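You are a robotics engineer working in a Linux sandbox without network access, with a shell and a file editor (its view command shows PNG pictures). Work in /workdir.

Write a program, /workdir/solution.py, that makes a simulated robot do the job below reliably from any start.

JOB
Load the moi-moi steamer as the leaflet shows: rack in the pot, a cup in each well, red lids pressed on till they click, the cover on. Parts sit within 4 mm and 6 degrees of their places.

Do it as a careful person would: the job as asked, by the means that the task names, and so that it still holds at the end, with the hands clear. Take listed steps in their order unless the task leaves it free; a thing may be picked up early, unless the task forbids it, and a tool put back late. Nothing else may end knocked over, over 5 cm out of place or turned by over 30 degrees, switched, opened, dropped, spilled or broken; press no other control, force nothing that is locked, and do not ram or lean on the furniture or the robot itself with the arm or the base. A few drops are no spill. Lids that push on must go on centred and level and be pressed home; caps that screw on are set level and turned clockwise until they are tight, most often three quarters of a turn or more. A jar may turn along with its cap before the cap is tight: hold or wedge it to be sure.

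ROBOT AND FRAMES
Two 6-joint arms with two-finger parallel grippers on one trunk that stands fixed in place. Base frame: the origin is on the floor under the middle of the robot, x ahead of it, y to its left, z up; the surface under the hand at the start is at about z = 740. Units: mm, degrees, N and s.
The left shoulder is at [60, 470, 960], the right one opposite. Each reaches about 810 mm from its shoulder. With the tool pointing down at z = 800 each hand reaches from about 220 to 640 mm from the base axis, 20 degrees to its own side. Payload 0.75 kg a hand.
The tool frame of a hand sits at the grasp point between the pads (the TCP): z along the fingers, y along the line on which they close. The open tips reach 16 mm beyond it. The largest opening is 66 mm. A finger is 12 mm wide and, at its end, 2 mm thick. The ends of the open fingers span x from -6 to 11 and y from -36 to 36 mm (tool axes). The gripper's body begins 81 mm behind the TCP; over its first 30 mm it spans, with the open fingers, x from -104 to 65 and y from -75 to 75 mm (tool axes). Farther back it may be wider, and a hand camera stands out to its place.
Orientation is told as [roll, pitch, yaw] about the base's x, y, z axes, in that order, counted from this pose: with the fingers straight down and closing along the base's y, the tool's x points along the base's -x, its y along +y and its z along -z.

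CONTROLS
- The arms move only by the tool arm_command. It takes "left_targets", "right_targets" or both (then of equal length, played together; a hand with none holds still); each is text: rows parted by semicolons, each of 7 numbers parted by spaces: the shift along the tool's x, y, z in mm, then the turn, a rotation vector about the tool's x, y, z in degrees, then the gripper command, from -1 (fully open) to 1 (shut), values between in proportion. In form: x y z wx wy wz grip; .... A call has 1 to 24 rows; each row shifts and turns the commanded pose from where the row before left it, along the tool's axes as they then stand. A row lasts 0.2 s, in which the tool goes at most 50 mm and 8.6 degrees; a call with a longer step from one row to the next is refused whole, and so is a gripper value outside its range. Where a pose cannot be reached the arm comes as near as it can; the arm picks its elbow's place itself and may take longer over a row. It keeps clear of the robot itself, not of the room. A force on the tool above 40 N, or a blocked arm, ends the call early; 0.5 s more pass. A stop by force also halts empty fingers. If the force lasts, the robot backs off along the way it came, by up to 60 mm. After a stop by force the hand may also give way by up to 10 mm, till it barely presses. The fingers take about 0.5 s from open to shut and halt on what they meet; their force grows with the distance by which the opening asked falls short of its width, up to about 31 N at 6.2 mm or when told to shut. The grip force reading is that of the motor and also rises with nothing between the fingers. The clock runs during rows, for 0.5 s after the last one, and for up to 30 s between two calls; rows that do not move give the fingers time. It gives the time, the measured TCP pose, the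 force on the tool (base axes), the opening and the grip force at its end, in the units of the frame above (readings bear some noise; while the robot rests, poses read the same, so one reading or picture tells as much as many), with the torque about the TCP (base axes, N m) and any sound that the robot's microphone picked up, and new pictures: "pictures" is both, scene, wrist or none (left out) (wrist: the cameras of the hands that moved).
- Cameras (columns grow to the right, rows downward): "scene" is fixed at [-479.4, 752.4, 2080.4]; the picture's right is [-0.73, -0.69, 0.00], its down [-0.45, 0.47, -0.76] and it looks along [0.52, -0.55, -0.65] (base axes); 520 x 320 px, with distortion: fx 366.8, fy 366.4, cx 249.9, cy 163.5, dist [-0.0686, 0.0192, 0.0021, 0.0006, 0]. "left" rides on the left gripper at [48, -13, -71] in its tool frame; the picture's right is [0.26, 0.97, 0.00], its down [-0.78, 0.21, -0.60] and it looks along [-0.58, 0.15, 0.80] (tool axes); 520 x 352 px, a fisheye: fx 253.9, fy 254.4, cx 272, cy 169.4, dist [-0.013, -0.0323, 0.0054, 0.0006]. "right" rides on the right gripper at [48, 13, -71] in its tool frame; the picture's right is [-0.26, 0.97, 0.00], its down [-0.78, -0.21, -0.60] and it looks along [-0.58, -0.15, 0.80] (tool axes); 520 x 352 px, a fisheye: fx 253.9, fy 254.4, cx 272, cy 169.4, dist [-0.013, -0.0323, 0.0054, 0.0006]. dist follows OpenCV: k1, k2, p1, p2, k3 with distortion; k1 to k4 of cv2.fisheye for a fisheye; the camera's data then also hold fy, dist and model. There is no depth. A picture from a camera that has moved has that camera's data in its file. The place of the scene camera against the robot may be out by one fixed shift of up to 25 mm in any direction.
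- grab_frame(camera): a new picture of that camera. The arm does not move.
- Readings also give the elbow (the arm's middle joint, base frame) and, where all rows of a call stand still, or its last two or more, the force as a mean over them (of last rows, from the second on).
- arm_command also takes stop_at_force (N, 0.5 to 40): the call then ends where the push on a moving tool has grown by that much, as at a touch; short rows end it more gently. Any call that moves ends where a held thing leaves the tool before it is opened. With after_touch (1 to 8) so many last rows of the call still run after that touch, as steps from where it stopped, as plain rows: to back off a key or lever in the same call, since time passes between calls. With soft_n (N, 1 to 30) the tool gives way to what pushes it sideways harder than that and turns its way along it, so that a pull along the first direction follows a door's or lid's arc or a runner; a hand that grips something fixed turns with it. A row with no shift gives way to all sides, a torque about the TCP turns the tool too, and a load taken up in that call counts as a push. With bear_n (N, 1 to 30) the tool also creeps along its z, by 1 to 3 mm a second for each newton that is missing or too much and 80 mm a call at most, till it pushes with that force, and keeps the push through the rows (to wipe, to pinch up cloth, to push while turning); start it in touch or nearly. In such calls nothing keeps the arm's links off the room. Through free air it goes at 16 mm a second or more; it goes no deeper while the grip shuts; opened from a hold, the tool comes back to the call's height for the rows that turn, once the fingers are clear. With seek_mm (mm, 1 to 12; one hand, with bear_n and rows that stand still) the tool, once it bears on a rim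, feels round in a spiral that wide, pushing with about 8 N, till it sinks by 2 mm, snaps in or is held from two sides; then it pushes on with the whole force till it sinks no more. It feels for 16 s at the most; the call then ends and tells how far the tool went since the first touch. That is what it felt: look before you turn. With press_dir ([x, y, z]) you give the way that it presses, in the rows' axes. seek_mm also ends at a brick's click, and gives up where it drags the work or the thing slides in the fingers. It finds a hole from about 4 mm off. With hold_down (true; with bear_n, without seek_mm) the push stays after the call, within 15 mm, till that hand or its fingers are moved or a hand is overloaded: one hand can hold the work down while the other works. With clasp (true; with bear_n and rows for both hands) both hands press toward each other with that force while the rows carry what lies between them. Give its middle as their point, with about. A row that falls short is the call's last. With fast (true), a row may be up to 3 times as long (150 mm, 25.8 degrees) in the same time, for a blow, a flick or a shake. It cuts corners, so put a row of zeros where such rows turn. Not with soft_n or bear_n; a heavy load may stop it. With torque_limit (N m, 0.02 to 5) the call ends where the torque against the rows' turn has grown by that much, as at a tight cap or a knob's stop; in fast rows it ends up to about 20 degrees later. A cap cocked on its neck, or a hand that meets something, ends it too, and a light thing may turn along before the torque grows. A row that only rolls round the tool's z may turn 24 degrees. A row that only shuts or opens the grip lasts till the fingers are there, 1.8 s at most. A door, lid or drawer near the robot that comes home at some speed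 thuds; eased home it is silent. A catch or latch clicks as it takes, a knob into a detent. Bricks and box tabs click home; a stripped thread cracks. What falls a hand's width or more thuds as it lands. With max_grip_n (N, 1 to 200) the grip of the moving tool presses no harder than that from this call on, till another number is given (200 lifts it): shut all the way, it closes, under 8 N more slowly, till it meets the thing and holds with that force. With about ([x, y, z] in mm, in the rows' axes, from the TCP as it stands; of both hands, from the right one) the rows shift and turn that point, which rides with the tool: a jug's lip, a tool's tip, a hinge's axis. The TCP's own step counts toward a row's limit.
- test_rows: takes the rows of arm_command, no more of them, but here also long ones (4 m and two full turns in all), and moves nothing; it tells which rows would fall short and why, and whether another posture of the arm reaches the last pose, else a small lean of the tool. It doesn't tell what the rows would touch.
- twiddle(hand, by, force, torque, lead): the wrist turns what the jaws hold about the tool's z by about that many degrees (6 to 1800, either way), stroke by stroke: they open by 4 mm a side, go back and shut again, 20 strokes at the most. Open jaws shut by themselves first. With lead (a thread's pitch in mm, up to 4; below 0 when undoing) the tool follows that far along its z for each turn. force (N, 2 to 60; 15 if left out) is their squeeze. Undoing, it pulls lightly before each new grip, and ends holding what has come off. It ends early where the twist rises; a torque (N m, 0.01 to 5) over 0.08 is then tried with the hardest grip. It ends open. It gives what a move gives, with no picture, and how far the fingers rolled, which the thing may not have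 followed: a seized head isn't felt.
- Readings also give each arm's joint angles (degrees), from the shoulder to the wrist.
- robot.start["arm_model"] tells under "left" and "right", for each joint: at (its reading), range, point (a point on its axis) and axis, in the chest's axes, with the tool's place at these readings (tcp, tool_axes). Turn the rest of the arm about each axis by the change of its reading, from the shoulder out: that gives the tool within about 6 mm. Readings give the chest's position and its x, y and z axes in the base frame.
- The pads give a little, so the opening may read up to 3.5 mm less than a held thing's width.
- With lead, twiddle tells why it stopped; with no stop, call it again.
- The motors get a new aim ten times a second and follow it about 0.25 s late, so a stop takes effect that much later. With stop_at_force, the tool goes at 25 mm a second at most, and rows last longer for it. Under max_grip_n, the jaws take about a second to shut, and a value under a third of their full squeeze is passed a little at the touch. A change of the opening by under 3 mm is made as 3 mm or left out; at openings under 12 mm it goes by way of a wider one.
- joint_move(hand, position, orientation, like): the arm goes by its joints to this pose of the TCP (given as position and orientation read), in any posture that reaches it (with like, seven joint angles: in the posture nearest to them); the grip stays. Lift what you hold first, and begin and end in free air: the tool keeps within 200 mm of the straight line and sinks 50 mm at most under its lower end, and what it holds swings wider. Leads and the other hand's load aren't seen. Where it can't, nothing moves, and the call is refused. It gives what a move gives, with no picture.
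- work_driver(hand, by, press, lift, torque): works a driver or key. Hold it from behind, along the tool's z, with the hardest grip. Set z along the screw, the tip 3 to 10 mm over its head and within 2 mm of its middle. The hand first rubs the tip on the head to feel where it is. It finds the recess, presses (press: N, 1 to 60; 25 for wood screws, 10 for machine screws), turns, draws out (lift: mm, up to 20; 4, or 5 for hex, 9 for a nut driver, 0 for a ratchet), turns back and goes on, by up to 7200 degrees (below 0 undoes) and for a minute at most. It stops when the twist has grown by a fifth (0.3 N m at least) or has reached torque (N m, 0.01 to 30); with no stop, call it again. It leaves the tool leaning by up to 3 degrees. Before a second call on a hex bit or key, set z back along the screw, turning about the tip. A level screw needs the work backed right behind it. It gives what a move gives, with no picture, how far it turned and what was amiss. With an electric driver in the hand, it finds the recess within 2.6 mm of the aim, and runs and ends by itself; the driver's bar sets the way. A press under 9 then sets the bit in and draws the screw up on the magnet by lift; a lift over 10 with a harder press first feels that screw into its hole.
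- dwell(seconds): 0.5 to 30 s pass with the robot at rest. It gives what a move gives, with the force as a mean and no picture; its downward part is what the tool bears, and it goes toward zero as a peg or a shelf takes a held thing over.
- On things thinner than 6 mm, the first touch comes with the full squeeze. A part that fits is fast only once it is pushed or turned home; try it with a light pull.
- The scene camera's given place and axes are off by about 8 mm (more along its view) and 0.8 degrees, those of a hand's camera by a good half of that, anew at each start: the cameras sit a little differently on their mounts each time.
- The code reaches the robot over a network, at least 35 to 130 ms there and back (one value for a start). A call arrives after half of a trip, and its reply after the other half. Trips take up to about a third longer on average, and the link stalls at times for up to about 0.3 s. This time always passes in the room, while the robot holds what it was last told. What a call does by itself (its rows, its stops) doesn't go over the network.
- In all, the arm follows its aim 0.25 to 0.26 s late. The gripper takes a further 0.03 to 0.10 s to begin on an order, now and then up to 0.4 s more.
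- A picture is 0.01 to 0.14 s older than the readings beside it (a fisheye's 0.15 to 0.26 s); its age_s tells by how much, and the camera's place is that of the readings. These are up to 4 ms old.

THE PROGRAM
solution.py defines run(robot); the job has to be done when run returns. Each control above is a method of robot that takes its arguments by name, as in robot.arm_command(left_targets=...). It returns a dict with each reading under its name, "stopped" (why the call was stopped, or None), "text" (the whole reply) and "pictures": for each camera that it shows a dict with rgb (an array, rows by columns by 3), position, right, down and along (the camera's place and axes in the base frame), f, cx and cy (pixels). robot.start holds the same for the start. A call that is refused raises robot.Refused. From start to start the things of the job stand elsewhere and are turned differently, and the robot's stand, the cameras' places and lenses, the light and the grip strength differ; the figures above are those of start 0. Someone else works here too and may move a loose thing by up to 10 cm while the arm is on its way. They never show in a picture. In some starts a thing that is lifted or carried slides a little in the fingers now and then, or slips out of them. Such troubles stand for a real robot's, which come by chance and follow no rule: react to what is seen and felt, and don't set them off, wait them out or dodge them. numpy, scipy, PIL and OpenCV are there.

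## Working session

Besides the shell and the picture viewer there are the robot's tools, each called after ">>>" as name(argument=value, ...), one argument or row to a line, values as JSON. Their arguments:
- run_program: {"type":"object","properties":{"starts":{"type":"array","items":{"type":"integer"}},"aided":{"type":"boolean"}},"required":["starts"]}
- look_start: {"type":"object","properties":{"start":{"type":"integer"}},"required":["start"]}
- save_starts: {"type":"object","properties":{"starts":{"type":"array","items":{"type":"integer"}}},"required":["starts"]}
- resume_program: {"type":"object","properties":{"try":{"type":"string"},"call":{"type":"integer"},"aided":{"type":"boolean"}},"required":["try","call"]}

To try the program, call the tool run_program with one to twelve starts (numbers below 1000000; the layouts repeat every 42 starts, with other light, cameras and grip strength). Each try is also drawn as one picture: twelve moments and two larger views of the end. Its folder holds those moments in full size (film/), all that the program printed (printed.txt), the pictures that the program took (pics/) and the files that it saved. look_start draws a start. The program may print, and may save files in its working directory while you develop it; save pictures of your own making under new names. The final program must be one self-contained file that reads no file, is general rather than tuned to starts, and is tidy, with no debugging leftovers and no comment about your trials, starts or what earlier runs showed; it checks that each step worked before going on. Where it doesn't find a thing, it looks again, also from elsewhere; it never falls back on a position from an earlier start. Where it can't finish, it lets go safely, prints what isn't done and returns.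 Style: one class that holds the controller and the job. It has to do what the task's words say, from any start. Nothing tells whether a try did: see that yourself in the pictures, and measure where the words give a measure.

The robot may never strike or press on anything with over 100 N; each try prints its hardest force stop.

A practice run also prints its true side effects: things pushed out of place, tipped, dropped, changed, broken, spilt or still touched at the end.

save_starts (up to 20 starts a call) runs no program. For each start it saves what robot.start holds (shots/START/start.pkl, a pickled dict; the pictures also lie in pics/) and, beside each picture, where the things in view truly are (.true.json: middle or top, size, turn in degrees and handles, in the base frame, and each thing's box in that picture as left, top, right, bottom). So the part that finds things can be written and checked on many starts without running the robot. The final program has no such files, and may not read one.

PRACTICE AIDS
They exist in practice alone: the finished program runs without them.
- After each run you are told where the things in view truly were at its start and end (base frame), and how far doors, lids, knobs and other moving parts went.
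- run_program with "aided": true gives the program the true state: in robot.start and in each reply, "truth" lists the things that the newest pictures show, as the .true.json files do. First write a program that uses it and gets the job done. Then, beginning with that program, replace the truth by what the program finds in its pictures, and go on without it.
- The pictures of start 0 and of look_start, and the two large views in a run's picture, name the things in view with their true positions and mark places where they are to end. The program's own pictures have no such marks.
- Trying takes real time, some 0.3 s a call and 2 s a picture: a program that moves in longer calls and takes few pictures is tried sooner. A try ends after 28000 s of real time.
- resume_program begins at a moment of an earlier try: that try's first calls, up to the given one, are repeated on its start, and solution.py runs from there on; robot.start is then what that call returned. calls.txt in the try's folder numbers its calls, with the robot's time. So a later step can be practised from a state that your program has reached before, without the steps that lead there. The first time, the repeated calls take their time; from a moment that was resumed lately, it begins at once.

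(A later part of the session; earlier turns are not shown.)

```bash
cd /workdir; cat src/a_head.py src/b_kin.py src/c_vis.py
```

```text
"""Load the moi-moi steamer: rack into the pot, a cup into each well, lids pressed on, cover on.

Units are mm, degrees and N. Every part is round, so the hand cameras find it by fitting its
outline. The same fits calibrate the arms, whose readings are a few degrees off. The pot is
first drawn to where both hands reach into it.
"""
from functools import partial
from itertools import product
from types import SimpleNamespace as Record

import cv2
import numpy as np
from scipy import ndimage
from scipy.spatial import cKDTree
from scipy.spatial.transform import Rotation

HANDS = ("left", "right")
SIDE = {"left": 1.0, "right": -1.0}
JOINTS = [0, 1, 3, 4, 5, 6]
UP = np.array([0.0, 0.0, 1.0])
TOOL_DOWN = np.diag([-1.0, 1.0, -1.0])
TABLE_Z = 740.0
WIDEST = 66.0
STRETCH = 597.0   # farthest that a wrist is taken from its shoulder
LIMIT_MARGIN = np.array([6.0, 1.0, 6.0, 8.0, 8.0, 7.0])

# A part's origin is the middle of its main circle, `level` above its foot. `circles` are (radius,
# height from the origin) and make up the outline that the camera sees. `solids` are (inner radius,
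# outer radius, top) and fill the room that it takes. It is held `hold` above its foot, where it is
# `width` wide, `bite` up the fingers.
PARTS = {
    "lid": Record(count=5, level=12.0, radius=28.0, circles=[(27.9, 0.0), (27.9, -12.0)],
                  solids=[(0, 28, 12)], hold=8.0, width=56.0, bite=4.0),
    "cup": Record(count=5, level=50.0, radius=27.0, circles=[(23.4, 0.0), (23.5, -9.0)],
                  solids=[(0, 27, 50)], hold=40.0, width=54.0, bite=7.0),
    "rack": Record(count=1, level=16.0, radius=102.0, circles=[(101.8, 1.0), (101.8, -1.0)],
                   solids=[(0, 102, 29), (0, 10, 84)], hold=76.0, width=18.6, bite=7.0),
    "cover": Record(count=1, level=10.0, radius=115.0, circles=[(114.8, 0.0), (114.8, -2.0)],
                    solids=[(0, 115, 14), (0, 80, 27), (0, 15, 41)], hold=34.0, width=30.0, bite=6.0),
    "pot": Record(count=1, level=100.0, radius=112.0, circles=[(112.0, 0.0)], solids=[(106, 112, 100)]),
}
WELL_ORBIT, WELL_RADIUS, WELL_DEPTH = 64.0, 24.2, 13.0
HOLE_RINGS = [(20.0, 8), (32.0, 12), (46.0, 18), (60.0, 24), (74.0, 30), (88.0, 36)]
HOLES = np.array([[r * np.cos(2 * np.pi * k / n), r * np.sin(2 * np.pi * k / n), 0.0]
                  for r, n in HOLE_RINGS for k in range(n)])

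STATION = np.array([325.0, 0.0, TABLE_Z])   # both hands reach all wells of a pot that stands here
# Where the rack and the cover sit against the pot, a cup against the rack and a lid against its cup.
SEAT = {"rack": -79.2 * UP, "cover": 2.0 * UP, "cup": 49.3 * UP, "lid": 4.0 * UP}
# Bearing of a well from the pot's handles, as the leaflet shows it. This well is the most awkward
# to reach, so it is filled first.
FIRST_WELL = 234.0
LEANS = (0, 8, 15, 22, 28, 33, 38, 43)
ALL_YAWS = np.arange(-180.0, 180.0, 10.0)

# Poses (x, y, z, yaw, lean) from which the left hand surveys the table; the right one mirrors them.
SURVEY = [(270, 380, 1060, 0, -8), (450, 400, 1040, 0, -5), (590, 430, 1000, 0, 10), (450, 420, 1000, -80, 0),
          (430, 130, 1030, -20, -8), (420, 200, 980, 100, 0), (290, 130, 1050, -20, -10)]

CELL = 4.0
GRID = np.mgrid[0:1000:CELL, -900:900:CELL, 0:1].reshape(3, 250, 450).transpose(1, 2, 0)

# Corners of the blocks that a finger fills, from its inner face, in the tool's axes.
FINGER_BLOCKS = [
    np.array([[8, 0, 16], [8, 1.5, 16], [-2, 0, 16], [23, 5, -60], [23, 36, -60], [-30, 8, -60]], float),
    np.array([[19, 24, -36], [24, 39, -48], [24, 41, -62], [24, 5, -62], [0, 41, -62], [-35, 20, -80]], float),
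]
# Points on the underside of the gripper's body and of its camera.
HAND_HULL = np.vstack([np.mgrid[-104:66:13, -75:76:15, -81:-80].reshape(3, -1).T,
                       np.mgrid[30:73:7, -35:36:10, -60:-59].reshape(3, -1).T])

# Spread of each arm's unknowns: joint offsets, sag under gravity, camera shift, camera turn.
ARM_SPREAD = np.array([1.2, 0.8, 1.0, 3.0, 3.0, 3.0] + [0.001, 0.7, 0.7, 1.0, 1.0, 0.001]
                      + [0.5] * 3 + [0.2] * 3)

# How far friction leaves each joint behind its command, and by how much it lags either way.
FRICTION = np.array([0.3, 0.7, 0.42, 0.1, 0.15, 0.25])
STEADY_LAG = np.array([0.0, -0.45, 0.2, 0.2, -0.25, 0.0])
COMPLIANCE = np.array([0.6, 0.24, 0.24, 1.0, 1.0, 0.0])   # degrees per N m
EASED = np.array([0.25, 0.7, 0.93, 1.0])


class Setback(Exception):
    """A step did not work out."""


class Part(Record):
    """A record that is told apart from others by identity."""

    __eq__, __hash__ = object.__eq__, object.__hash__


def turn(axis, degrees):
    """Rotation about the x (0), y (1) or z (2) axis."""
    c, s = np.cos(np.radians(degrees)), np.sin(np.radians(degrees))
    i, j = (axis + 1) % 3, (axis + 2) % 3
    m = np.eye(3)
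    m[i, i], m[i, j], m[j, i], m[j, j] = c, -s, s, c
    return m


def spin(vector):
    """Rotation matrix of a rotation vector in degrees."""
    return cv2.Rodrigues(np.radians(np.asarray(vector, float)))[0]


def angle_of(matrix):
    """Rotation vector, in degrees, of a rotation matrix."""
    return Rotation.from_matrix(matrix).as_rotvec(degrees=True)


def aim(yaw, lean):
    """Tool axes with the fingers leaning by `lean` toward the bearing `yaw`, where the camera looks."""
    return turn(2, yaw) @ turn(1, -lean) @ TOOL_DOWN


def wrap(degrees, period=360.0):
    return (degrees + period / 2) % period - period / 2


def bearing(vector):
    return np.degrees(np.arctan2(vector[1], vector[0]))


def radial(degrees):
    """Level unit vectors at these bearings."""
    a = np.radians(degrees)
    return np.stack([np.cos(a), np.sin(a), np.zeros_like(a)], -1)


def apart(a, b):
    """Level distance."""
    return float(np.hypot(a[0] - b[0], a[1] - b[1]))


def off_line(points, a, b):
    """Level distance of points from the line between a and b."""
    way, rest = (b - a)[:2], (points - a)[..., :2]
    along = np.clip(rest @ way / (way @ way + 1e-9), 0, 1)
    return np.linalg.norm(rest - along[..., None] * way, axis=-1)


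def tilt_of(axes):
    return float(np.degrees(np.arccos(np.clip(axes[2, 2], -1, 1))))


def sample(image, uv):
    return ndimage.map_coordinates(image, [uv[..., 1], uv[..., 0]], order=1, mode="constant")


class Steamer:
    """Controller and job."""

    def __init__(self, robot):
        self.robot, self.reply = robot, robot.start
        self.arms = [self.make_arm(hand) for hand in HANDS]
        for arm in self.arms:
            arm.command = self.read_joints(arm)
        self.parts, self.shots = [], []
        self.rack_turn, self.clicks, self.closed = None, 0, set()
        self.table = np.zeros(GRID.shape[:2], bool)

    # ------------------------------------------------------------------ kinematics

    def make_arm(self, hand):
        model = self.reply["arm_model"][hand]
        points = np.array(model["point"], float)
        upper, fore = points[3] - points[1], points[5] - points[3]
        return Part(
            hand=hand, side=SIDE[hand], shoulder=points[1] + self.reply["chest position"],
            upper=np.linalg.norm(upper), fore=np.linalg.norm(fore),
            tool=np.linalg.norm(model["tcp"] - points[5]),
            crook=model["at"][3] - np.degrees(np.arccos(
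                upper @ fore / np.linalg.norm(upper) / np.linalg.norm(fore))),
            limits=np.array(model["range"], float)[JOINTS],
            mount=np.zeros(6), errors=np.zeros(len(ARM_SPREAD)),
            sense=np.zeros(6), opening=WIDEST, load=None, parked=False)

    @staticmethod
    def chain(arm, q):
        """Tool pose at joint angles q, with each joint's axis and a point on it."""
        base = turn(2, -arm.side * q[0])
        elbow = arm.shoulder + arm.upper * (base @ turn(1, q[1] + arm.crook))[:, 2]
        fore = base @ turn(1, q[1] + q[2])
        wrist = elbow + arm.fore * fore[:, 2]
        rolled = fore @ turn(2, -arm.side * q[3])
        axes = rolled @ turn(1, q[4]) @ turn(2, -arm.side * q[5])
        return Record(
            p=wrist + arm.tool * axes[:, 2], R=axes,
            points=np.array([arm.shoulder, arm.shoulder, elbow, wrist, wrist, wrist]),
            axes=np.array([-arm.side * UP, base[:, 1], base[:, 1], -arm.side * fore[:, 2],
                           rolled[:, 1], -arm.side * axes[:, 2]]))

    @staticmethod
    def jacobian(links, point):
        """Shift of a point on the tool (mm) and turn of the tool (degrees) per joint degree."""
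        return np.vstack([np.radians(np.cross(links.axes, point - links.points)).T, links.axes.T])

    @staticmethod
    def inverse(arm, p, R):
        """Joint angles for a tool pose, or None where the arm is too short."""
        w = p - arm.tool * R[:, 2] - arm.shoulder
        c = (w @ w - arm.upper ** 2 - arm.fore ** 2) / (2 * arm.upper * arm.fore)
        if abs(c) > 1:
            return None
        bend = np.arccos(c)
        rise = np.degrees(np.arctan2(np.hypot(w[0], w[1]), w[2])
                          - np.arctan2(arm.fore * np.sin(bend), arm.upper + arm.fore * c))
        m = (turn(2, bearing(w)) @ turn(1, rise + np.degrees(bend))).T @ R
        return np.array([-arm.side * bearing(w), rise - arm.crook, np.degrees(bend) + arm.crook,
                         -arm.side * bearing(m[:, 2]), tilt_of(m),
                         -arm.side * bearing([-m[2, 0], m[2, 1]])])

    def read_joints(self, arm):
        """Joint readings, made finer with the reading of the tool's pose."""
        q = np.array(self.reply[arm.hand + "_joint angles"], float)[JOINTS]
        R = Rotation.from_euler("xyz", self.reply[arm.hand + "_orientation"],
                                degrees=True).as_matrix() @ TOOL_DOWN
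        links = self.chain(arm, q)
        gap = np.r_[self.reply[arm.hand + "_position"] - links.p, angle_of(R @ links.R.T)]
        weights = np.array([0.4, 0.4, 0.4, 1.0, 1.0, 1.0])
        J = self.jacobian(links, links.p) * weights[:, None]
        return q + np.linalg.solve(J.T @ J + np.eye(6), J.T @ (gap * weights))

    def gravity(self, arm, q):
        """Gravity's torque on each joint, as a share of its largest."""
        links = self.chain(arm, q)
        levers = np.cross(links.points[3] + 90 * links.R[:, 2] - links.points, -UP)
        return (levers * links.axes).sum(1) / [600, 600, 300, 90, 90, 90]

    def true_joints(self, arm, q):
        return q + arm.errors[:6] + arm.errors[6:12] * self.gravity(arm, q)

    def camera_pose(self, arm, q):
        """Calibrated tool pose, camera place and camera axes at the joint readings q."""
        links = self.chain(arm, self.true_joints(arm, q))
        place, axes = self.camera_mount(arm, arm.mount + arm.errors[12:])
        return links, links.p + links.R @ place, links.R @ axes

    @staticmethod
    def camera_mount(arm, error):
        axes = turn(2, -90 - 14.84 * arm.side) @ turn(0, 36.62) @ turn(2, 180)
        return np.array([48.0, -12.8 * arm.side, -70.5]) + error[:3], spin(error[3:]) @ axes

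    # ------------------------------------------------------------------ pictures

    @staticmethod
    def project(view, points):
        """Pixels of points given in the camera's axes."""
        r = np.hypot(points[..., 0], points[..., 1]) + 1e-9
        t = np.minimum(np.arctan2(r, points[..., 2]), 1.4)
        d = t * np.polyval(view.lens, t * t)
        return points[..., :2] * (d / r)[..., None] * view.focal + view.centre

    def pixels(self, view, points):
        return self.project(view, (points - view.eye) @ view.axes)

    @staticmethod
    def on_level(view, uv, z):
        """Where the rays through these pixels meet the height z."""
        x = (uv - view.centre) / view.focal
        d = np.hypot(x[..., 0], x[..., 1]) + 1e-9
        t = d
        for _ in range(10):
            t = d / np.polyval(view.lens, t * t)
        rays = np.concatenate([x * (np.sin(t) / d)[..., None], np.cos(t)[..., None]], -1) @ view.axes.T
        return view.eye + rays * ((z - view.eye[2]) / np.minimum(rays[..., 2], -1e-3))[..., None]

    def make_view(self, arm, picture):
        """A hand camera's picture with its pose and its colour classes."""
        rgb = np.asarray(picture["rgb"], np.float32)
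        view = Record(arm=arm, q=self.read_joints(arm), width=self.reply[arm.hand + "_grip_width"],
                      rgb=rgb, grey=rgb.mean(2), warmth=rgb[..., 0] - rgb[..., 2], specks=None,
                      orange=2 * np.maximum(rgb[..., 0] - rgb[..., 1], 0),
                      focal=np.array([picture["f"], picture["fy"]]),
                      centre=np.array([picture["cx"], picture["cy"]]),
                      lens=np.r_[np.asarray(picture["dist"])[3::-1], 1.0])
        view.shot = Record(arm=arm, q=view.q, sightings=[])
        self.update_pose(view)
        r, g, b = cv2.split(cv2.GaussianBlur(rgb, (0, 0), 0.8))
        cool = (b - r) / (b + r + 20)
        table = cool > 0.12
        view.cool = float(np.median(cool[table])) if table.mean() > 0.02 else 0.3
        hue = (g - b) / np.maximum(r - b, 1)
        view.colour = {"table": cool > 0.5 * view.cool,
                       "lid": (cool < -0.1) & (hue < 0.25) & (r > 50),
                       "cup": (cool < -0.15) & (hue >= 0.25) & (hue < 0.85) & (r > 60)}
        view.clear = self.clear_of_fingers(view)
        return view

    def clear_of_fingers(self, view):
        """Mask of the pixels that show neither the fingers nor the dark round the lens."""
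        rows, cols = view.grey.shape
        u, v = np.meshgrid(np.arange(cols), np.arange(rows))
        mask = (np.hypot(*(np.stack([u, v], -1) - view.centre).transpose(2, 0, 1) / view.focal[0]) < 0.98)
        mask = mask.astype(np.uint8)
        place, axes = self.camera_mount(view.arm, view.arm.mount)
        for side in (-1, 1):
            for corners in FINGER_BLOCKS:
                points = (corners + [0, view.width / 2, 0]) * [1, side, 1]
                for i, a in enumerate(points):
                    for j, b in enumerate(points[:i]):
                        edge = np.linspace(a, b, 6)
                        for c in points[:j]:
                            face = self.project(view, (np.vstack([edge, np.linspace(b, c, 6), np.linspace(c, a, 6)]) - place) @ axes)
                            cv2.fillPoly(mask, [np.round(face).astype(np.int32)], 0)
        return cv2.erode(mask, np.ones((7, 7), np.uint8), borderValue=0)

    @staticmethod
    def find_edges(image, uv, normals, reach):
        """Along each normal, the offset and the size of the steepest fall in the image."""
        steps = np.arange(-reach - 2, reach + 2.01, 0.5)
        along = normals[:, ::-1] * [-1, 1]
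        line = uv[:, None] + steps[None, :, None] * normals[:, None]
        profile = sum(sample(image, line + k * along[:, None]) for k in (-1, 0, 1)) / 3
        fall = -2 * ndimage.gaussian_filter1d(profile, 1.6, axis=1, order=1, mode="nearest")[:, 3:-3]
        i = np.clip(fall.argmax(1), 1, fall.shape[1] - 2)
        a, b, c = (fall[np.arange(len(uv)), i + k] for k in (-1, 0, 1))
        shift = 0.25 * (a - c) / np.minimum(a - 2 * b + c, -1e-9)
        return steps[3:-3][i] + np.clip(shift, -0.5, 0.5), b * ((b >= a) & (b >= c))

    def calibrate_mount(self, view):
        """Find how the camera sits on the hand from the outline of the open fingers."""
        points, tangents = [], []
        for side in (-1, 1):
            near, far = np.array([8.0, 1.44, 16.2]), np.array([-1.85, -0.12, 16.0])
            back, inner = np.array([0.197, 0.442, -1.0]), np.array([-0.369, 0.104, -1.0])
            tip = np.array([near[0], far[1], far[2]])
            for start, way, steps, sense in ((near, back, np.linspace(3, 28, 12), -1),
                                             (tip, far - tip, np.linspace(0.2, 0.8, 6), 1),
                                             (far, inner, np.linspace(3, 45, 14), 1)):
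                points += [(start + s * way + [0, view.width / 2, 0]) * [1, side, 1] for s in steps]
                tangents += [side * sense * way / np.linalg.norm(way) * [1, side, 1]] * len(steps)
        points, tangents = np.array(points), np.array(tangents)

        def seen(error, at=points):
            place, axes = self.camera_mount(view.arm, error)
            return self.project(view, (at - place) @ axes)

        def normals(error):
            d = seen(error, points + 0.1 * tangents) - seen(error)
            return d[:, ::-1] * [1, -1] / np.linalg.norm(d, axis=1)[:, None]

        light = view.rgb[..., 2] / np.median(view.rgb[..., 2][view.clear > 0])
        soft, inward = cv2.GaussianBlur(light, (0, 0), 1.5), normals(np.zeros(6))
        grid = np.mgrid[-14:15, -14:15, -14:15:2].reshape(3, -1).T
        uv = seen(np.zeros(6), points - grid[:, None])
        score = np.clip(sample(soft, uv - 3 * inward) - sample(soft, uv + 3 * inward), -0.5, 0.5)
        error = np.r_[grid[score.mean(1).argmax()], np.zeros(3)]
        spread = np.array([4.0, 4.0, 4.0, 0.25, 0.25, 0.25])
        for reach in (6, 4, 2, 2):
            uv, n = seen(error), normals(error)
            offset, size = self.find_edges(light, uv, n, reach)
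            J = np.array([((seen(error + 1e-3 * e) - uv) * n).sum(1) / 1e-3 for e in np.eye(6)]).T
            w = (size > 0.05) / (1 + (offset * 4 / reach) ** 2) / 0.5 ** 2
            error = error + np.linalg.solve(J.T @ (w[:, None] * J) + np.diag(spread ** -2),
                                            J.T @ (w * offset) - error / spread ** 2)
        if np.mean((size > 0.05) & (np.abs(offset) < 0.7)) < 0.7:
            return False
        view.arm.mount = error
        return True

    # ------------------------------------------------------------------ fitting parts

    @staticmethod
    def outline(kind, eye, count=72):
        """Points and outward directions of a part's outline as seen from `eye` (part's axes).

        A cup shows as its batter, bounded by the rim; the other parts by their silhouettes.
        """
        radii, heights = np.array(PARTS[kind].circles).T
        out = radial(np.arange(count) * 360.0 / count)
        scale = eye[2] / np.maximum(eye[2] - heights, 1.0)
        centres = np.outer(1 - scale, eye * [1, 1, 0])
        support = out @ centres.T + radii * scale
        i = support.argmin(1) if kind == "cup" else support.argmax(1)
        keep = np.ones(count, bool)
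        if kind == "cup":
            flat = centres[i] + out * (radii * scale)[i, None]
            keep = np.linalg.norm(flat - centres[1 - i], axis=1) < (radii * scale)[1 - i] - 0.4
            keep |= np.linalg.norm(centres[1]) < 1.5
        return (out * radii[i, None] + np.outer(heights[i], UP))[keep], out[keep]

    def match_outline(self, view, kind, p, R, reach):
        """Pair a part's outline with edges: part points, edge pixels, normals, share in view."""
        points, out = self.outline(kind, (view.eye - p) @ R)
        uv = self.pixels(view, p + points @ R.T)
        d = self.pixels(view, p + (points + 0.1 * np.cross(UP, out)) @ R.T) - uv
        normals = d[:, ::-1] * [-1, 1] / (np.linalg.norm(d, axis=1)[:, None] + 1e-12)
        # Squaring makes the batter's edge stand out from the paler wall's in a wide search.
        image = view.warmth if kind != "cup" else view.orange if reach < 4 else view.orange ** 2 / 100
        offset, size = self.find_edges(image, uv, normals, reach)
        edge = uv + offset[:, None] * normals
        inner, outer = edge - 3 * normals, edge + 3 * normals
        shown = (sample(view.clear, inner) > 0) & (sample(view.clear, outer) > 0)

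        def coloured(name, at):
            return sample(view.colour[name].view(np.uint8), at) > 0

        if kind in ("lid", "cup"):
            good = coloured(kind, inner) & ~coloured("lid", outer) & (size > 6)
        else:
            good = coloured("table", outer) & ~coloured("table", edge - 2 * normals) & (size > 3)
        good &= shown
        return points[good], edge[good], normals[good], len(points)

    @staticmethod
    def find_specks(view):
        """Middles of small dark spots: the rack's holes are among them."""
        if view.specks is None:
            shade = np.log(view.grey + 10)
            soft = cv2.GaussianBlur(shade, (0, 0), 1.5)
            dip = cv2.GaussianBlur(shade, (0, 0), 3.0) - soft
            xx, yy, xy = (cv2.Sobel(soft, -1, i, j) for i, j in ((2, 0), (0, 2), (1, 1)))
            y, x = np.nonzero((dip == cv2.dilate(dip, np.ones((5, 5)))) & (dip > 0.04)
                              & (xx * yy - xy * xy > 0.15 * (xx + yy) ** 2)
                              & (view.clear > 0) & ~view.colour["table"])
            shifts = [(a - b) / (2 * np.minimum(a - 2 * dip[y, x] + b, -1e-9))
                      for a, b in ((dip[y, x - 1], dip[y, x + 1]), (dip[y - 1, x], dip[y + 1, x]))]
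            view.specks = np.vstack([np.stack([x + shifts[0], y + shifts[1]], 1), [[-99.0, -99.0]]])
        return view.specks

    def match_holes(self, view, p, R, reach):
        """Pair the rack's holes with dark specks, as two measurements for each."""
        specks = self.find_specks(view)
        gap, j = cKDTree(specks).query(self.pixels(view, p + HOLES @ R.T))
        good = gap < reach
        return (np.repeat(HOLES[good], 2, 0), np.repeat(specks[j[good]], 2, 0),
                np.tile(np.eye(2), (good.sum(), 1)), 2 * len(HOLES))

    def fit(self, view, kind, p0, R0, spread, reaches, holes=False):
        """Refine a part's pose on a picture. `spread` is the doubt about p0, R0 in its own axes.

        The result's `share` tells how much of the part matched; `terms` and `gaps` hold what
        the picture alone says about the pose.
        """
        p, R = p0.copy(), R0.copy()
        prior = 1 / np.r_[spread, 0.2]
        swell = 0.0
        for reach in reaches:
            points, found, normals, total = (self.match_holes(view, p, R, reach) if holes
                                             else self.match_outline(view, kind, p, R, reach))
            if len(points) < 8:
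                return None
            for _ in range(3):
                world = p + points @ R.T
                uv = self.pixels(view, world)
                gap = ((uv - found) * normals).sum(1) + swell
                pull = np.stack([((self.pixels(view, world + 0.01 * e) - uv) * normals).sum(1) / 0.01
                                 for e in R.T], 1)
                J = np.c_[pull, np.radians(np.cross(points, pull)), np.full(len(gap), float(not holes))]
                w = 1 / (1 + (gap / max(0.5, reach / 4)) ** 2) ** 2 / 0.6 ** 2
                off = np.r_[(p - p0) @ R, angle_of(R0.T @ R), swell]
                normal, slope = J.T @ (w[:, None] * J), J.T @ (w * gap)
                step = -np.linalg.solve(normal + np.diag(prior ** 2), slope + off * prior ** 2)
                p, R, swell = p + R @ step[:3], R @ spin(step[3:6]), swell + step[6]
        near = np.abs(gap) < 1.0
        doubt = np.sqrt(np.diag(np.linalg.inv(normal + np.diag(prior ** 2))))
        slope = slope + normal @ step + np.r_[np.zeros(6), swell * prior[6] ** 2]
        normal = normal + np.diag([0, 0, 0, 0, 0, 1e-3, prior[6] ** 2])
        spare = normal[:5, 5:] @ np.linalg.inv(normal[5:, 5:])
        values, vectors = np.linalg.eigh(normal[:5, :5] - spare @ normal[5:, :5])
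        root = np.sqrt(np.maximum(values, 1e-9))
        return Record(kind=kind, p=p, R=R, share=near.sum() / total, agree=near.mean(), doubt=doubt,
                      raw=(points[near], found[near], normals[near], holes),  # dbg
                      terms=root[:, None] * vectors.T,
                      gaps=vectors.T @ (slope[:5] - spare @ slope[5:]) / root)

    def spot_small(self, view, kind, z):
        """Rough places of the lids or cups that show, taking their tops to be at height z."""
        mask = cv2.morphologyEx(view.colour[kind].astype(np.uint8) & view.clear, cv2.MORPH_OPEN,
                                np.ones((3, 3), np.uint8))
        places = []
        for contour in cv2.findContours(mask, cv2.RETR_EXTERNAL, cv2.CHAIN_APPROX_NONE)[0]:
            if len(contour) < 20:
                continue
            flat = self.on_level(view, contour[:, 0].astype(float), z - 5)[:, :2]
            middle, radius = cv2.minEnclosingCircle(flat.astype(np.float32))
            if 0.55 < radius / PARTS[kind].circles[0][0] < 1.7 and apart(middle, view.eye) < 2.2 * (view.eye[2] - z) + 60:
                places.append(np.array([middle[0], middle[1], z]))
        return places

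    def from_above(self, view, mask, z):
        """A mask of the picture, laid onto the table's grid at height z."""
        uv = self.pixels(view, GRID + z * UP).astype(np.float32)
        return cv2.remap((mask & (view.clear > 0)).astype(np.float32), uv, None, cv2.INTER_LINEAR)

    def spot_large(self, views, kind, foot=TABLE_Z):
        """Score, on the table's grid, of a circle of this part's size against the table."""
        z, radius = foot + PARTS[kind].level, PARTS[kind].radius
        score = np.zeros(GRID.shape[:2], np.float32)
        for view in views:
            near = np.linalg.norm(GRID[..., :2] - view.eye[:2], axis=2) < 2.0 * (view.eye[2] - z) + 50
            table, other = (self.from_above(view, mask, z) * near
                            for mask in (view.colour["table"], ~view.colour["table"]))
            for out in radial(np.arange(0.0, 360.0, 7.5))[:, :2]:
                inner, outer = (-np.round(out * (radius + d) / CELL).astype(int) for d in (-6, 6))
                score += np.roll(other, inner, (0, 1)) * np.roll(table, outer, (0, 1)) / 48
        return cv2.GaussianBlur(score, (0, 0), 1.0)

    def lock_holes(self, view, p, shift, yaws):
        """The rack's pose from its holes, within `shift` of p and near one of these turns."""
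        specks = self.on_level(view, self.find_specks(view), p[2])[:, :2] - p[:2]
        specks = specks[np.linalg.norm(specks, axis=1) < 95 + shift]
        if len(specks) < 8:
            return None
        trials = []
        for yaw in yaws:
            votes = (specks[:, None] - (HOLES @ turn(2, yaw).T)[None, :, :2]).reshape(-1, 2)
            tally = np.histogram2d(*votes.T, bins=2 * shift, range=[[-shift, shift]] * 2)[0]
            tally = ndimage.gaussian_filter(tally, 1.0, mode="constant")
            best = np.unravel_index(tally.argmax(), tally.shape)
            trials.append((tally[best], yaw, np.r_[np.array(best) - shift + 0.5, 0.0]))
        fits = [self.fit(view, "rack", p + step, turn(2, yaw), [5, 5, 2, 1, 1, 3], (2.5, 2, 1.5, 1.2), True)
                for _, yaw, step in sorted(trials, key=lambda t: -t[0])[:4]]
        return max((f for f in fits if f), key=lambda f: f.share, default=None)
```

```bash
cd /workdir; cat src/d_cal.py src/e_move.py src/f_map.py src/g_turn.py src/h_plan.py
```

```text
    # ------------------------------------------------------------------ calibration

    @staticmethod
    def new_part(kind, place, seat=None, yaw=None, well=None):
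        """A part at rest. It is also a landmark, so a part that has moved gets a new record."""
        z = seat.z + SEAT[kind][2] if seat else TABLE_Z + PARTS[kind].level
        return Part(kind=kind, p=np.array([place[0], place[1], z]), z=z, seat=seat, yaw=yaw, well=well)

    def add_sighting(self, view, part, fit):
        """Keep what a fit says about the part's pose against the camera."""
        ray = (fit.p - view.eye) @ fit.R
        floor = np.diag([0.3, 0.3, 0.3, 0.3, 0.3]) ** 2
        floor[:3, :3] += np.outer(ray, ray) * 0.004 ** 2 + np.eye(3) * (ray @ ray) * 0.001 ** 2
        scale = np.linalg.inv(np.linalg.cholesky(np.eye(5) + fit.terms @ floor @ fit.terms.T))
        view.shot.sightings.append(Record(
            part=part, p=(fit.p - view.eye) @ view.axes, R=view.axes.T @ fit.R,
            terms=scale @ fit.terms, gaps=scale @ fit.gaps))

    @staticmethod
    def mismatch(sighting, eye, axes):
        """The sighted pose, and how far the upright landmark is from it, in standard errors."""
        p, R = eye + axes @ sighting.p, axes @ sighting.R
        off = np.r_[(sighting.part.p - p) @ R, np.degrees([-R[2, 1], R[2, 0]])]
        return p, R, sighting.terms @ off + sighting.gaps

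    def calibrate(self, rounds=2):
        """Solve for both arms' errors and the landmarks' places from all sightings so far."""
        marks = list({s.part for shot in self.shots for s in shot.sightings})
        n = len(ARM_SPREAD)
        column = {part: 2 * n + 3 * i for i, part in enumerate(marks)}
        prior = np.concatenate([ARM_SPREAD, ARM_SPREAD]
                               + [[300.0, 300.0, 1.0 if part.seat else 0.2] for part in marks]) ** -2
        for _ in range(rounds):
            normal = np.diag(prior)
            slope = prior * np.concatenate([arm.errors for arm in self.arms]
                                           + [[0.0, 0.0, part.p[2] - part.z] for part in marks])
            for shot in self.shots:
                tool, eye, axes = self.camera_pose(shot.arm, shot.q)
                joints = self.jacobian(tool, eye)
                motion = np.c_[joints, joints * self.gravity(shot.arm, shot.q), np.kron(np.eye(2), tool.R)]
                for s in shot.sightings:
                    p, R, gap = self.mismatch(s, eye, axes)
                    shift = motion[:3] + np.radians(np.cross(motion[3:].T, p - eye)).T
                    J = np.c_[-s.terms @ np.vstack([R.T @ shift, (R.T @ motion[3:])[:2]]),
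                              s.terms[:, :3] @ R.T]
                    at = np.r_[np.arange(n) + n * self.arms.index(shot.arm), column[s.part] + np.arange(3)]
                    w = 1 / (1 + gap @ gap / 9)
                    normal[np.ix_(at, at)] += w * J.T @ J
                    slope[at] += w * J.T @ gap
            step = -np.linalg.solve(normal, slope)
            for i, arm in enumerate(self.arms):
                arm.errors = arm.errors + step[n * i:n * i + n]
            for part in marks:
                part.p = part.p + step[column[part]:column[part] + 3]

    def update_pose(self, view):
        view.tool, view.eye, view.axes = self.camera_pose(view.arm, view.q)

    def as_seen(self, view, point, marks):
        """A point of the map, shifted as these landmarks are in the picture; None if none shows."""
        rows, gaps = [np.diag([1 / 5.0, 1 / 5.0, 1 / 1.5] + [1 / 0.3] * 3)], [np.zeros(6)]
        for s in view.shot.sightings:
            if s.part in marks:
                p, R, gap = self.mismatch(s, view.eye, view.axes)
                shift = np.c_[np.eye(3), np.radians(np.cross(np.eye(3), p - point)).T]
                weight = 1 / (1 + apart(p, point) / 40)
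                rows.append(weight * s.terms @ np.vstack([R.T @ shift, np.c_[np.zeros((2, 3)), R.T[:2]]]))
                gaps.append(weight * gap)
        if len(rows) == 1:
            return None
        return point - np.linalg.lstsq(np.vstack(rows), np.concatenate(gaps), rcond=None)[0][:3]

    # ------------------------------------------------------------------ motion

    def tool_pose(self, arm):
        return self.chain(arm, self.true_joints(arm, self.read_joints(arm)))

    def joints_for(self, arm, p, R):
        """The joint readings at which the tool truly has this pose, or None."""
        q = self.inverse(arm, p, R)
        return None if q is None else 2 * q - self.true_joints(arm, q)

    def reaches(self, arm, p, R, spare=0.0):
        """Whether the arm can take this pose with `spare` mm of stretch left."""
        wrist = p - arm.tool * R[:, 2] - arm.shoulder
        if np.linalg.norm(wrist) > STRETCH - spare or np.hypot(*wrist[:2]) < 170:
            return False
        q = self.joints_for(arm, p, R)
        return bool(np.all((q > arm.limits[:, 0] + LIMIT_MARGIN) & (q < arm.limits[:, 1] - LIMIT_MARGIN)))

    @staticmethod
    def within_reach(arm, p, R):
        """The place, drawn toward the shoulder as far as the arm's length demands."""
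        wrist = p - arm.tool * R[:, 2] - arm.shoulder
        excess = np.hypot(*wrist[:2]) - np.sqrt(max(STRETCH ** 2 - wrist[2] ** 2, 0.0))
        return p - max(excess, 0.0) * radial(bearing(wrist))

    def route(self, arm, start, goal, step):
        """Joint angles along a way that swings round the shoulder and keeps a load upright."""
        a, b = self.chain(arm, start), self.chain(arm, goal)
        swing = arm.side * (goal[5] - start[5] - goal[0] + start[0])
        swing += wrap(bearing(b.R[:, 1]) - bearing(a.R[:, 1]) - swing)
        rest = angle_of(a.R.T @ turn(2, -swing) @ b.R)
        ends = [np.array([bearing(w), np.hypot(*w[:2]), w[2]])
                for w in (a.points[3] - arm.shoulder, b.points[3] - arm.shoulder)]
        rows = int(np.ceil(max(np.linalg.norm(b.p - a.p) / step, np.hypot(swing, np.linalg.norm(rest)) / 7.5, 1e-3)))
        paces = np.r_[0.5, np.ones(rows - 1), 0.5] if rows > 1 else np.ones(1)
        path = []
        for t in np.cumsum(paces)[:-1] / paces.sum():
            heading, radius, height = ends[0] + t * (ends[1] - ends[0])
            R = turn(2, t * swing) @ a.R @ spin(t * rest)
            path.append(self.inverse(arm, arm.shoulder + radius * radial(heading) + height * UP
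                                     + arm.tool * R[:, 2], R))
        return path + [goal]

    def rows_for(self, arm, path):
        """Rows, as text, that take the command through these joint angles."""
        poses = [self.chain(arm, q) for q in [arm.command] + path]
        grip = 1 - 2 * arm.opening / WIDEST
        return ";".join(" ".join(f"{x:.4f}" for x in (*(b.p - a.p) @ a.R, *angle_of(a.R.T @ b.R), grip))
                        for a, b in zip(poses, poses[1:]))

    def send(self, arm, path, still=2, picture=False, **options):
        """Play commanded joint angles as rows. Returns why the arm stopped early, or None."""
        steps = [arm.command]
        for q in path:
            a, b = self.chain(arm, steps[-1]), self.chain(arm, q)
            pieces = max(np.linalg.norm(b.p - a.p) / 46, np.linalg.norm(angle_of(a.R.T @ b.R)) / 8.2)
            steps += list(np.linspace(steps[-1], q, int(pieces) + 2)[1:])
        steps = steps[1:] + steps[-1:] * still
        while steps:
            rows, steps = steps[:24], steps[24:]
            shown = {"pictures": "wrist"} if picture and not steps else {}
            self.reply = self.robot.arm_command(**{arm.hand + "_targets": self.rows_for(arm, rows)},
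                                                **shown, **options)
            arm.command = rows[-1]
            self.clicks += any(sound in str(self.reply.get("heard")) for sound in ("snap", "click"))
            if self.reply.get("heard"): print("HEARD", self.reply["heard"])  # dbg
            stopped = self.reply["stopped"] or ("out of reach" if "out of reach" in self.reply["text"] else None)
            if stopped:
                print("STOPPED", stopped, [l for l in self.reply["text"].split("\n") if "reach" in l])  # dbg
                arm.command = self.read_joints(arm)
                return stopped
        return None

    def spares_body(self, arm, p, R):
        """Whether the hand stays clear of the robot's own body on its way down to this pose."""
        if p[0] > 300:
            return True
        self.make_way(arm)
        low, high = (self.joints_for(arm, self.within_reach(arm, p + [-5, 0, z], R), R) for z in (-6, 100))
        path = self.route(arm, arm.command, high, 100.0)[::-3][::-1] + [low]
        return "body" not in self.robot.test_rows(**{arm.hand + "_targets": self.rows_for(arm, path)})["text"]

    def move(self, arm, p, R, step=36.0, **options):
        """Move the tool to a true pose. Each joint's command leads by what its friction holds back."""
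        goal = self.joints_for(arm, self.within_reach(arm, p, R), R)
        last = start = self.read_joints(arm)
        commands = []
        for q in self.route(arm, start, goal, step):
            turning = np.abs(q - last) > 0.04
            arm.sense, last = np.where(turning, np.sign(q - last), arm.sense), np.where(turning, q, last)
            commands.append(q + STEADY_LAG + FRICTION * arm.sense)
            commands[-1][2] = max(commands[-1][2], arm.crook + 5)
        stopped = self.send(arm, commands, **options)
        if not stopped and options.get("still", 2):
            # Rows are steps, so the command is known only by where the arm comes to rest.
            arm.command = arm.command + self.read_joints(arm) - goal
        return stopped

    def place_of(self, arm, point):
        """Where a point, given in the tool's axes, is."""
        tool = self.tool_pose(arm)
        return tool.p + tool.R @ point

    def force_on(self, arm):
        return np.array(self.reply[arm.hand + "_ft_force"])

    def ease_to(self, arm, command):
        return self.send(arm, arm.command + np.outer(EASED, command - arm.command), still=0)

    def glide(self, arm, point, target):
        """A short step down and aside that brings a point of the tool to the target.

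        The command is only shifted, so the joints stay on the same side of their friction.
        The first joint alone, whose friction is widest at the tool, is led across it.
        """
        miss, asked = target - self.place_of(arm, point), self.chain(arm, arm.command)
        out = radial(bearing(asked.points[3] - arm.shoulder))
        command = self.inverse(arm, asked.p + 0.8 * (miss @ out) * out + min(miss[2], 0.0) * UP, asked.R)
        if command is None:
            raise Setback("a place is out of reach")
        across = miss @ np.cross(UP, out)
        if abs(across) > 0.5:
            swing = -arm.side * np.degrees(across / apart(target, arm.shoulder))
            arm.sense[0] = np.sign(swing)
            edge = self.read_joints(arm)[0] + FRICTION[0] * arm.sense[0]
            command[0] = 0.8 * swing + (command[0] if (command[0] - edge) * swing > 0 else edge)
        return self.ease_to(arm, command)

    def descend(self, arm, point, target):
        """Glide down in even steps till a point of the tool is at the target; False if it meets something."""
        free = self.force_on(arm)[2]
        for _ in range(20):
            miss = self.place_of(arm, point) - target
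            print("      miss", miss, self.force_on(arm))  # dbg
            if miss[2] < 2.0:
                return True
            if (self.glide(arm, point, target + miss[2] * (1 - 1 / np.ceil(miss[2] / 8.5)) * UP)
                    or self.force_on(arm)[2] > free + 11):
                break
        return False

    def line_up(self, arm, point, target, tolerance):
        """Bring a point of the tool down to a target in free air, from anew if it ends up beside it."""
        R = self.tool_pose(arm).R
        for tries in range(6):
            if not self.descend(arm, point, target):
                raise Setback("the hand met something")
            if apart(self.place_of(arm, point), target) < tolerance * (1 + tries / 5):
                return
            print("    again")  # dbg
            for height in (45, 26):
                self.move(arm, target + height * UP - R @ point, R, step=15.0)
        raise Setback("the hand could not be lined up")

    def bear(self, arm, point, force):
        """Press straight down at a point of the tool. Each joint takes its share, so the tool does not skid."""
        tool = self.tool_pose(arm)
        levers = np.degrees(self.jacobian(tool, tool.p + tool.R @ point)[:3]) / 1000
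        excess = self.force_on(arm) - force * UP
        torques = np.r_[excess @ levers[:, :3], excess[2] * levers[2, 3:]]
        return self.ease_to(arm, arm.command + COMPLIANCE * torques)

    def make_way(self, arm):
        for other in self.arms:
            if other is not arm:
                self.park(other)

    def travel(self, arm, p, R, **options):
        """Go to a pose, once the other arm is out of the way."""
        self.make_way(arm)
        arm.parked = False
        self.go_over(arm, p, R, **options)

    def park(self, arm):
        if not arm.parked:
            self.go_over(arm, np.array([340.0, 500.0 * arm.side, 1000.0]), aim(0, 0), still=0)
            arm.parked = True

    def rise(self, arm, pose=None):
        """Go to a height at which the hand and its load clear everything, over this pose or its own."""
        pose = pose or self.tool_pose(arm)
        height = TABLE_Z + 160 + (PARTS[arm.load.kind].hold - 10 if arm.load else 0)
        if pose.p[2] < height - 10 and self.move(arm, np.r_[pose.p[:2], height], pose.R, still=0):
            raise Setback("the arm was stopped on its way")

    def go_over(self, arm, p, R, **options):
        """Go to a pose, over everything."""
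        self.rise(arm)
        self.rise(arm, Record(p=p, R=R))
        if self.move(arm, p, R, **options):
            raise Setback("the arm was stopped on its way")

    def set_opening(self, arm, opening, **options):
        arm.opening = opening
        self.send(arm, [], still=3, **options)
        return self.reply[arm.hand + "_grip_width"]

    # ------------------------------------------------------------------ finding things

    def fresh_view(self, arm):
        view = self.make_view(arm, self.reply["pictures"][arm.hand])
        self.shots.append(view.shot)
        return view

    def find_small(self, view, leeway):
        """Fits of all lids and cups that stand on the table in this picture."""
        fits = []
        for kind in ("lid", "cup"):
            z = TABLE_Z + PARTS[kind].level
            for p in self.spot_small(view, kind, z):
                fit = self.fit(view, kind, p, np.eye(3), [12, 12, leeway, leeway / 5, leeway / 5, 1],
                               self.reaches_for(view, p, 9.0))
                if (fit and fit.share > 0.55 and fit.agree > 0.8 and abs(fit.p[2] - z) < 3 * leeway
                        and tilt_of(fit.R) < 3 + leeway / 2 and self.on_table(view, fit.p)):
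                    fits.append(fit)
        return fits

    def on_table(self, view, p):
        """Whether the table shows round a small part, as it does not round one drawn on the leaflet."""
        uv = self.pixels(view, p + 42 * radial(ALL_YAWS))
        shown = sample(view.clear, uv) > 0
        return (sample(view.colour["table"].view(np.uint8), uv) * shown).sum() > 0.4 * shown.sum()

    @staticmethod
    def reaches_for(view, p, doubt):
        """Narrowing search widths, in pixels, for a part whose place is in doubt by so many mm."""
        first = float(np.clip(doubt * view.focal[0] / np.linalg.norm(p - view.eye), 3, 16).round())
        return [first] + [r for r in (8, 5, 3) if r < first] + [2]

    def refit(self, view, kind, p, doubt=4.0, R=np.eye(3), leeway=1.5, holes=False):
        """Fit a part that should stand near p; None if the picture does not bear it out."""
        ray = (p - view.eye) @ view.axes
        if np.linalg.norm(ray) > 650 or ray[2] < 0.3 * np.linalg.norm(ray) - PARTS[kind].radius:
            return None
        fit = self.fit(view, kind, p, R, [doubt, doubt, leeway, leeway / 2, leeway / 2, 3],
                       self.reaches_for(view, p, doubt if holes else 1.5 * doubt), holes)
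        least = 0.1 if holes or kind == "pot" else 0.3 if kind in ("lid", "cup") else 0.2
        if (fit and fit.share > least and fit.agree > 0.7 and apart(fit.p, p) < 3 * doubt
                and abs(fit.p[2] - p[2]) < 3 * leeway):
            return fit
        return None

    def gather_small(self, views, leeway):
        """Group the lids and cups seen in these pictures, calibrating along the way."""
        parts = []
        for view in views:
            view.shot.sightings = []
        for view in views:
            self.update_pose(view)
            for fit in self.find_small(view, leeway):
                same = [part for part in parts if part.kind == fit.kind and apart(part.p, fit.p) < 38]
                if not same:
                    parts.append(self.new_part(fit.kind, fit.p))
                self.add_sighting(view, min(same or parts[-1:], key=lambda part: apart(part.p, fit.p)), fit)
            if leeway > 5 or view is views[-1]:
                self.calibrate()
        return parts

    def find_large(self, views, kinds):
        """Find these large parts on the table; they do not overlap each other or the known ones."""
        found = []
        for view in views:
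            self.update_pose(view)
        scores = {kind: self.spot_large(views, kind) for kind in kinds}
        for _ in range(2 * len(kinds)):
            for kind, score in scores.items():
                for other in self.parts + found:
                    if other.kind != kind and not other.seat:
                        score[np.linalg.norm(GRID[..., :2] - other.p[:2], axis=2)
                              < PARTS[kind].radius + PARTS[other.kind].radius - 15] = 0
            if not scores:
                break
            kind = max(scores, key=lambda k: scores[k].max())
            part = self.new_part(kind, GRID[np.unravel_index(scores[kind].argmax(), scores[kind].shape)])
            fits = [(view, self.refit(view, kind, part.p, 5.0, leeway=3.0)) for view in views]
            if sum(fit.share for _, fit in fits if fit) > 0.35:
                found.append(part)
                del scores[kind]
                for view, fit in fits:
                    if fit:
                        self.add_sighting(view, part, fit)
            else:
                scores[kind][np.linalg.norm(GRID[..., :2] - part.p[:2], axis=2) < 25] = 0
        self.calibrate()
        return found

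    def handle_bearing(self, views, pot):
        """The bearing, within 90 degrees of straight ahead, of one of the pot's two handles."""
        tube = [(137, y) for y in (-12, 0, 12)] + [(x, y) for x in (120, 125, 130) for y in (-27, 27)]
        beside = [(147, y) for y in (-12, 0, 12)] + [(x, y) for x in (122, 127) for y in (-38, -16, 16, 38)]
        yaws = np.arange(-90.0, 90.0, 0.5)
        score = np.zeros(len(yaws))
        for view in views:
            for points, sign in ((tube, 1), (beside, -1)):
                along, across = np.array(points, float).T[..., None, None]
                out = along * radial(yaws) + across * radial(yaws + 90)
                for end in (out, -out):
                    uv = self.pixels(view, pot.p + end - 11 * UP)
                    other = (~view.colour["table"] & (view.clear > 0)).astype(np.float32)
                    score += sign * sample(other, uv).mean(0)
        return yaws[ndimage.gaussian_filter1d(score, 3, mode="wrap").argmax()]

    def well_contrast(self, view, p, R):
        """How plainly the rims of five wells show if the rack has this pose."""
        out = radial(np.arange(0.0, 360.0, 10.0))
        middles = WELL_ORBIT * radial(np.arange(0.0, 360.0, 72.0))[:, None] + WELL_DEPTH * UP
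        shade = np.log(cv2.GaussianBlur(view.grey, (0, 0), 0.7) + 10)
        uvs = [self.pixels(view, p + (middles + (WELL_RADIUS + d) * out) @ R.T) for d in (-2.5, 0.0, 2.5)]
        inner, rim, outer = (sample(shade, uv) for uv in uvs)
        shown = sample(view.clear, uvs[1]) > 0
        return float((np.minimum(np.abs(rim - inner) + np.abs(rim - outer), 0.4) * shown).sum())

    # ------------------------------------------------------------------ planning

    @staticmethod
    def grip_point(kind):
        """The point of the tool that holds a part of this kind."""
        bite = PARTS[kind].bite
        return np.array([3.0 - 0.085 * bite, 0.0, 16.0 - bite])

    def grip_place(self, kind, p, R):
        """Where the tool with axes R is when it holds an upright part at p."""
        return p + (PARTS[kind].hold - PARTS[kind].level) * UP - R @ self.grip_point(kind)

    def clearance(self, p, R, opening, parts):
        """Least gap between the hand and these parts."""
        d = np.repeat(np.arange(0.0, 61.0, 10.0), 2)
        finger = np.c_[np.where(np.arange(len(d)) % 2, 8 + 0.2 * d, -2 - 0.37 * d), opening / 2 + 2 + 0.5 * d, 16 - d]
        points = p + np.vstack([finger, finger * [1, -1, 1], HAND_HULL]) @ R.T
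        gaps = [points[len(d) * 2:, 2].min() - TABLE_Z]
        for part in parts:
            r = np.hypot(*(points - part.p)[:, :2].T)
            z = points[:, 2] - part.p[2] + PARTS[part.kind].level
            gaps += [np.maximum(np.maximum(inner - r, r - outer), z - top).min()
                     for inner, outer, top in PARTS[part.kind].solids]
        return min(gaps)

    def merit(self, arm, kind, p, R, opening, parts):
        """How well a hand with axes R can hold a part at p; None if it cannot."""
        at = self.grip_place(kind, p, R)
        if not (self.reaches(arm, at, R, 4.0) and self.reaches(arm, at + 40 * UP, R)):
            return None
        gap = self.clearance(at, R, opening, parts)
        if gap < 4:
            return None
        stretch = np.linalg.norm(at - arm.tool * R[:, 2] - arm.shoulder)
        return min(gap, 18.0) - max(stretch - 540, 0) / 8 - abs(self.joints_for(arm, at, R)[5]) / 60

    def best_yaw(self, arm, kind, p, lean, yaws, opening, parts):
        """The merit and the yaw of the best of these ways to hold a part at p, or None."""
        merits = [(self.merit(arm, kind, p, aim(yaw, lean), opening, parts), yaw) for yaw in yaws]
        for merit, yaw in sorted((m for m in merits if m[0] is not None), reverse=True):
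            if self.spares_body(arm, self.grip_place(kind, p, aim(yaw, lean)), aim(yaw, lean)):
                return merit, yaw
        return None

    def plan(self, part, goal, leans, yaws=ALL_YAWS, anywhere=True):
        """The best way to take a part to the place `goal`, setting it down at one of `yaws`, or None."""
        others = [other for other in self.parts if other is not part]
        plans = []
        for arm in self.arms:
            for lean in leans:
                put = self.best_yaw(arm, part.kind, goal, lean, yaws, PARTS[part.kind].width + 8, others)
                take = put and (self.best_yaw(arm, part.kind, part.p, lean, ALL_YAWS, WIDEST, others) if anywhere else put)
                if take:
                    plans.append(Record(arm=arm, lean=lean, take=take[1], put=put[1],
                                        merit=take[0] + put[0] - abs(lean - 15) / 2))
        return max(plans, key=lambda plan: plan.merit, default=None)

    def free_spots(self, kind, near, way, but=None):
        """Places near `near` where a part can stand and be taken again, clear of the pot's way."""
        room = CELL * ndimage.distance_transform_edt(self.table) + 25
        for other in self.parts:
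            if other is not but:
                room = np.minimum(room, off_line(GRID, other.p, other.p) - PARTS[other.kind].radius)
        for a, b in zip(way, way[1:]):
            room = np.minimum(room, off_line(GRID, a, b) - PARTS["pot"].radius - 10)
        room -= PARTS[kind].radius
        stretch = np.min([off_line(GRID, arm.shoulder, arm.shoulder) for arm in self.arms], 0)
        cost = off_line(GRID, near, near) + 3 * np.maximum(np.abs(stretch - 420) - 110, 0) - 4 * np.minimum(room, 60)
        cost[(GRID[..., 0] < 280) | (room < (35 if kind in ("lid", "cup") else 15))] = np.inf
        for _ in range(12):
            cell = np.unravel_index(cost.argmin(), cost.shape)
            if np.isinf(cost[cell]):
                return
            yield GRID[cell] + (TABLE_Z + PARTS[kind].level) * UP
            cost[off_line(GRID, GRID[cell], GRID[cell]) < 40] = np.inf

    def in_the_way(self, way):
        """The parts on the table that the pot would come too near on this way."""
        return [part for part in self.parts if part.kind != "pot" and not part.seat
                and min(off_line(part.p, a, b) for a, b in zip(way, way[1:]))
                < PARTS["pot"].radius + PARTS[part.kind].radius + (25 if part.kind in ("lid", "cup") else 14)]

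    def pot_way(self):
        """Corners of the way to the station that has least in it."""
        start = self.pot().p
        aside = np.cross(UP, radial(bearing(STATION - start)))
        ways = [[start, STATION]] + [[start, (start + STATION) / 2 + d * aside, STATION] for d in (30, -30, 60, -60)]
        return min(ways, key=lambda way: len(way) + sum(PARTS[part.kind].radius / 25 for part in self.in_the_way(way)))
```

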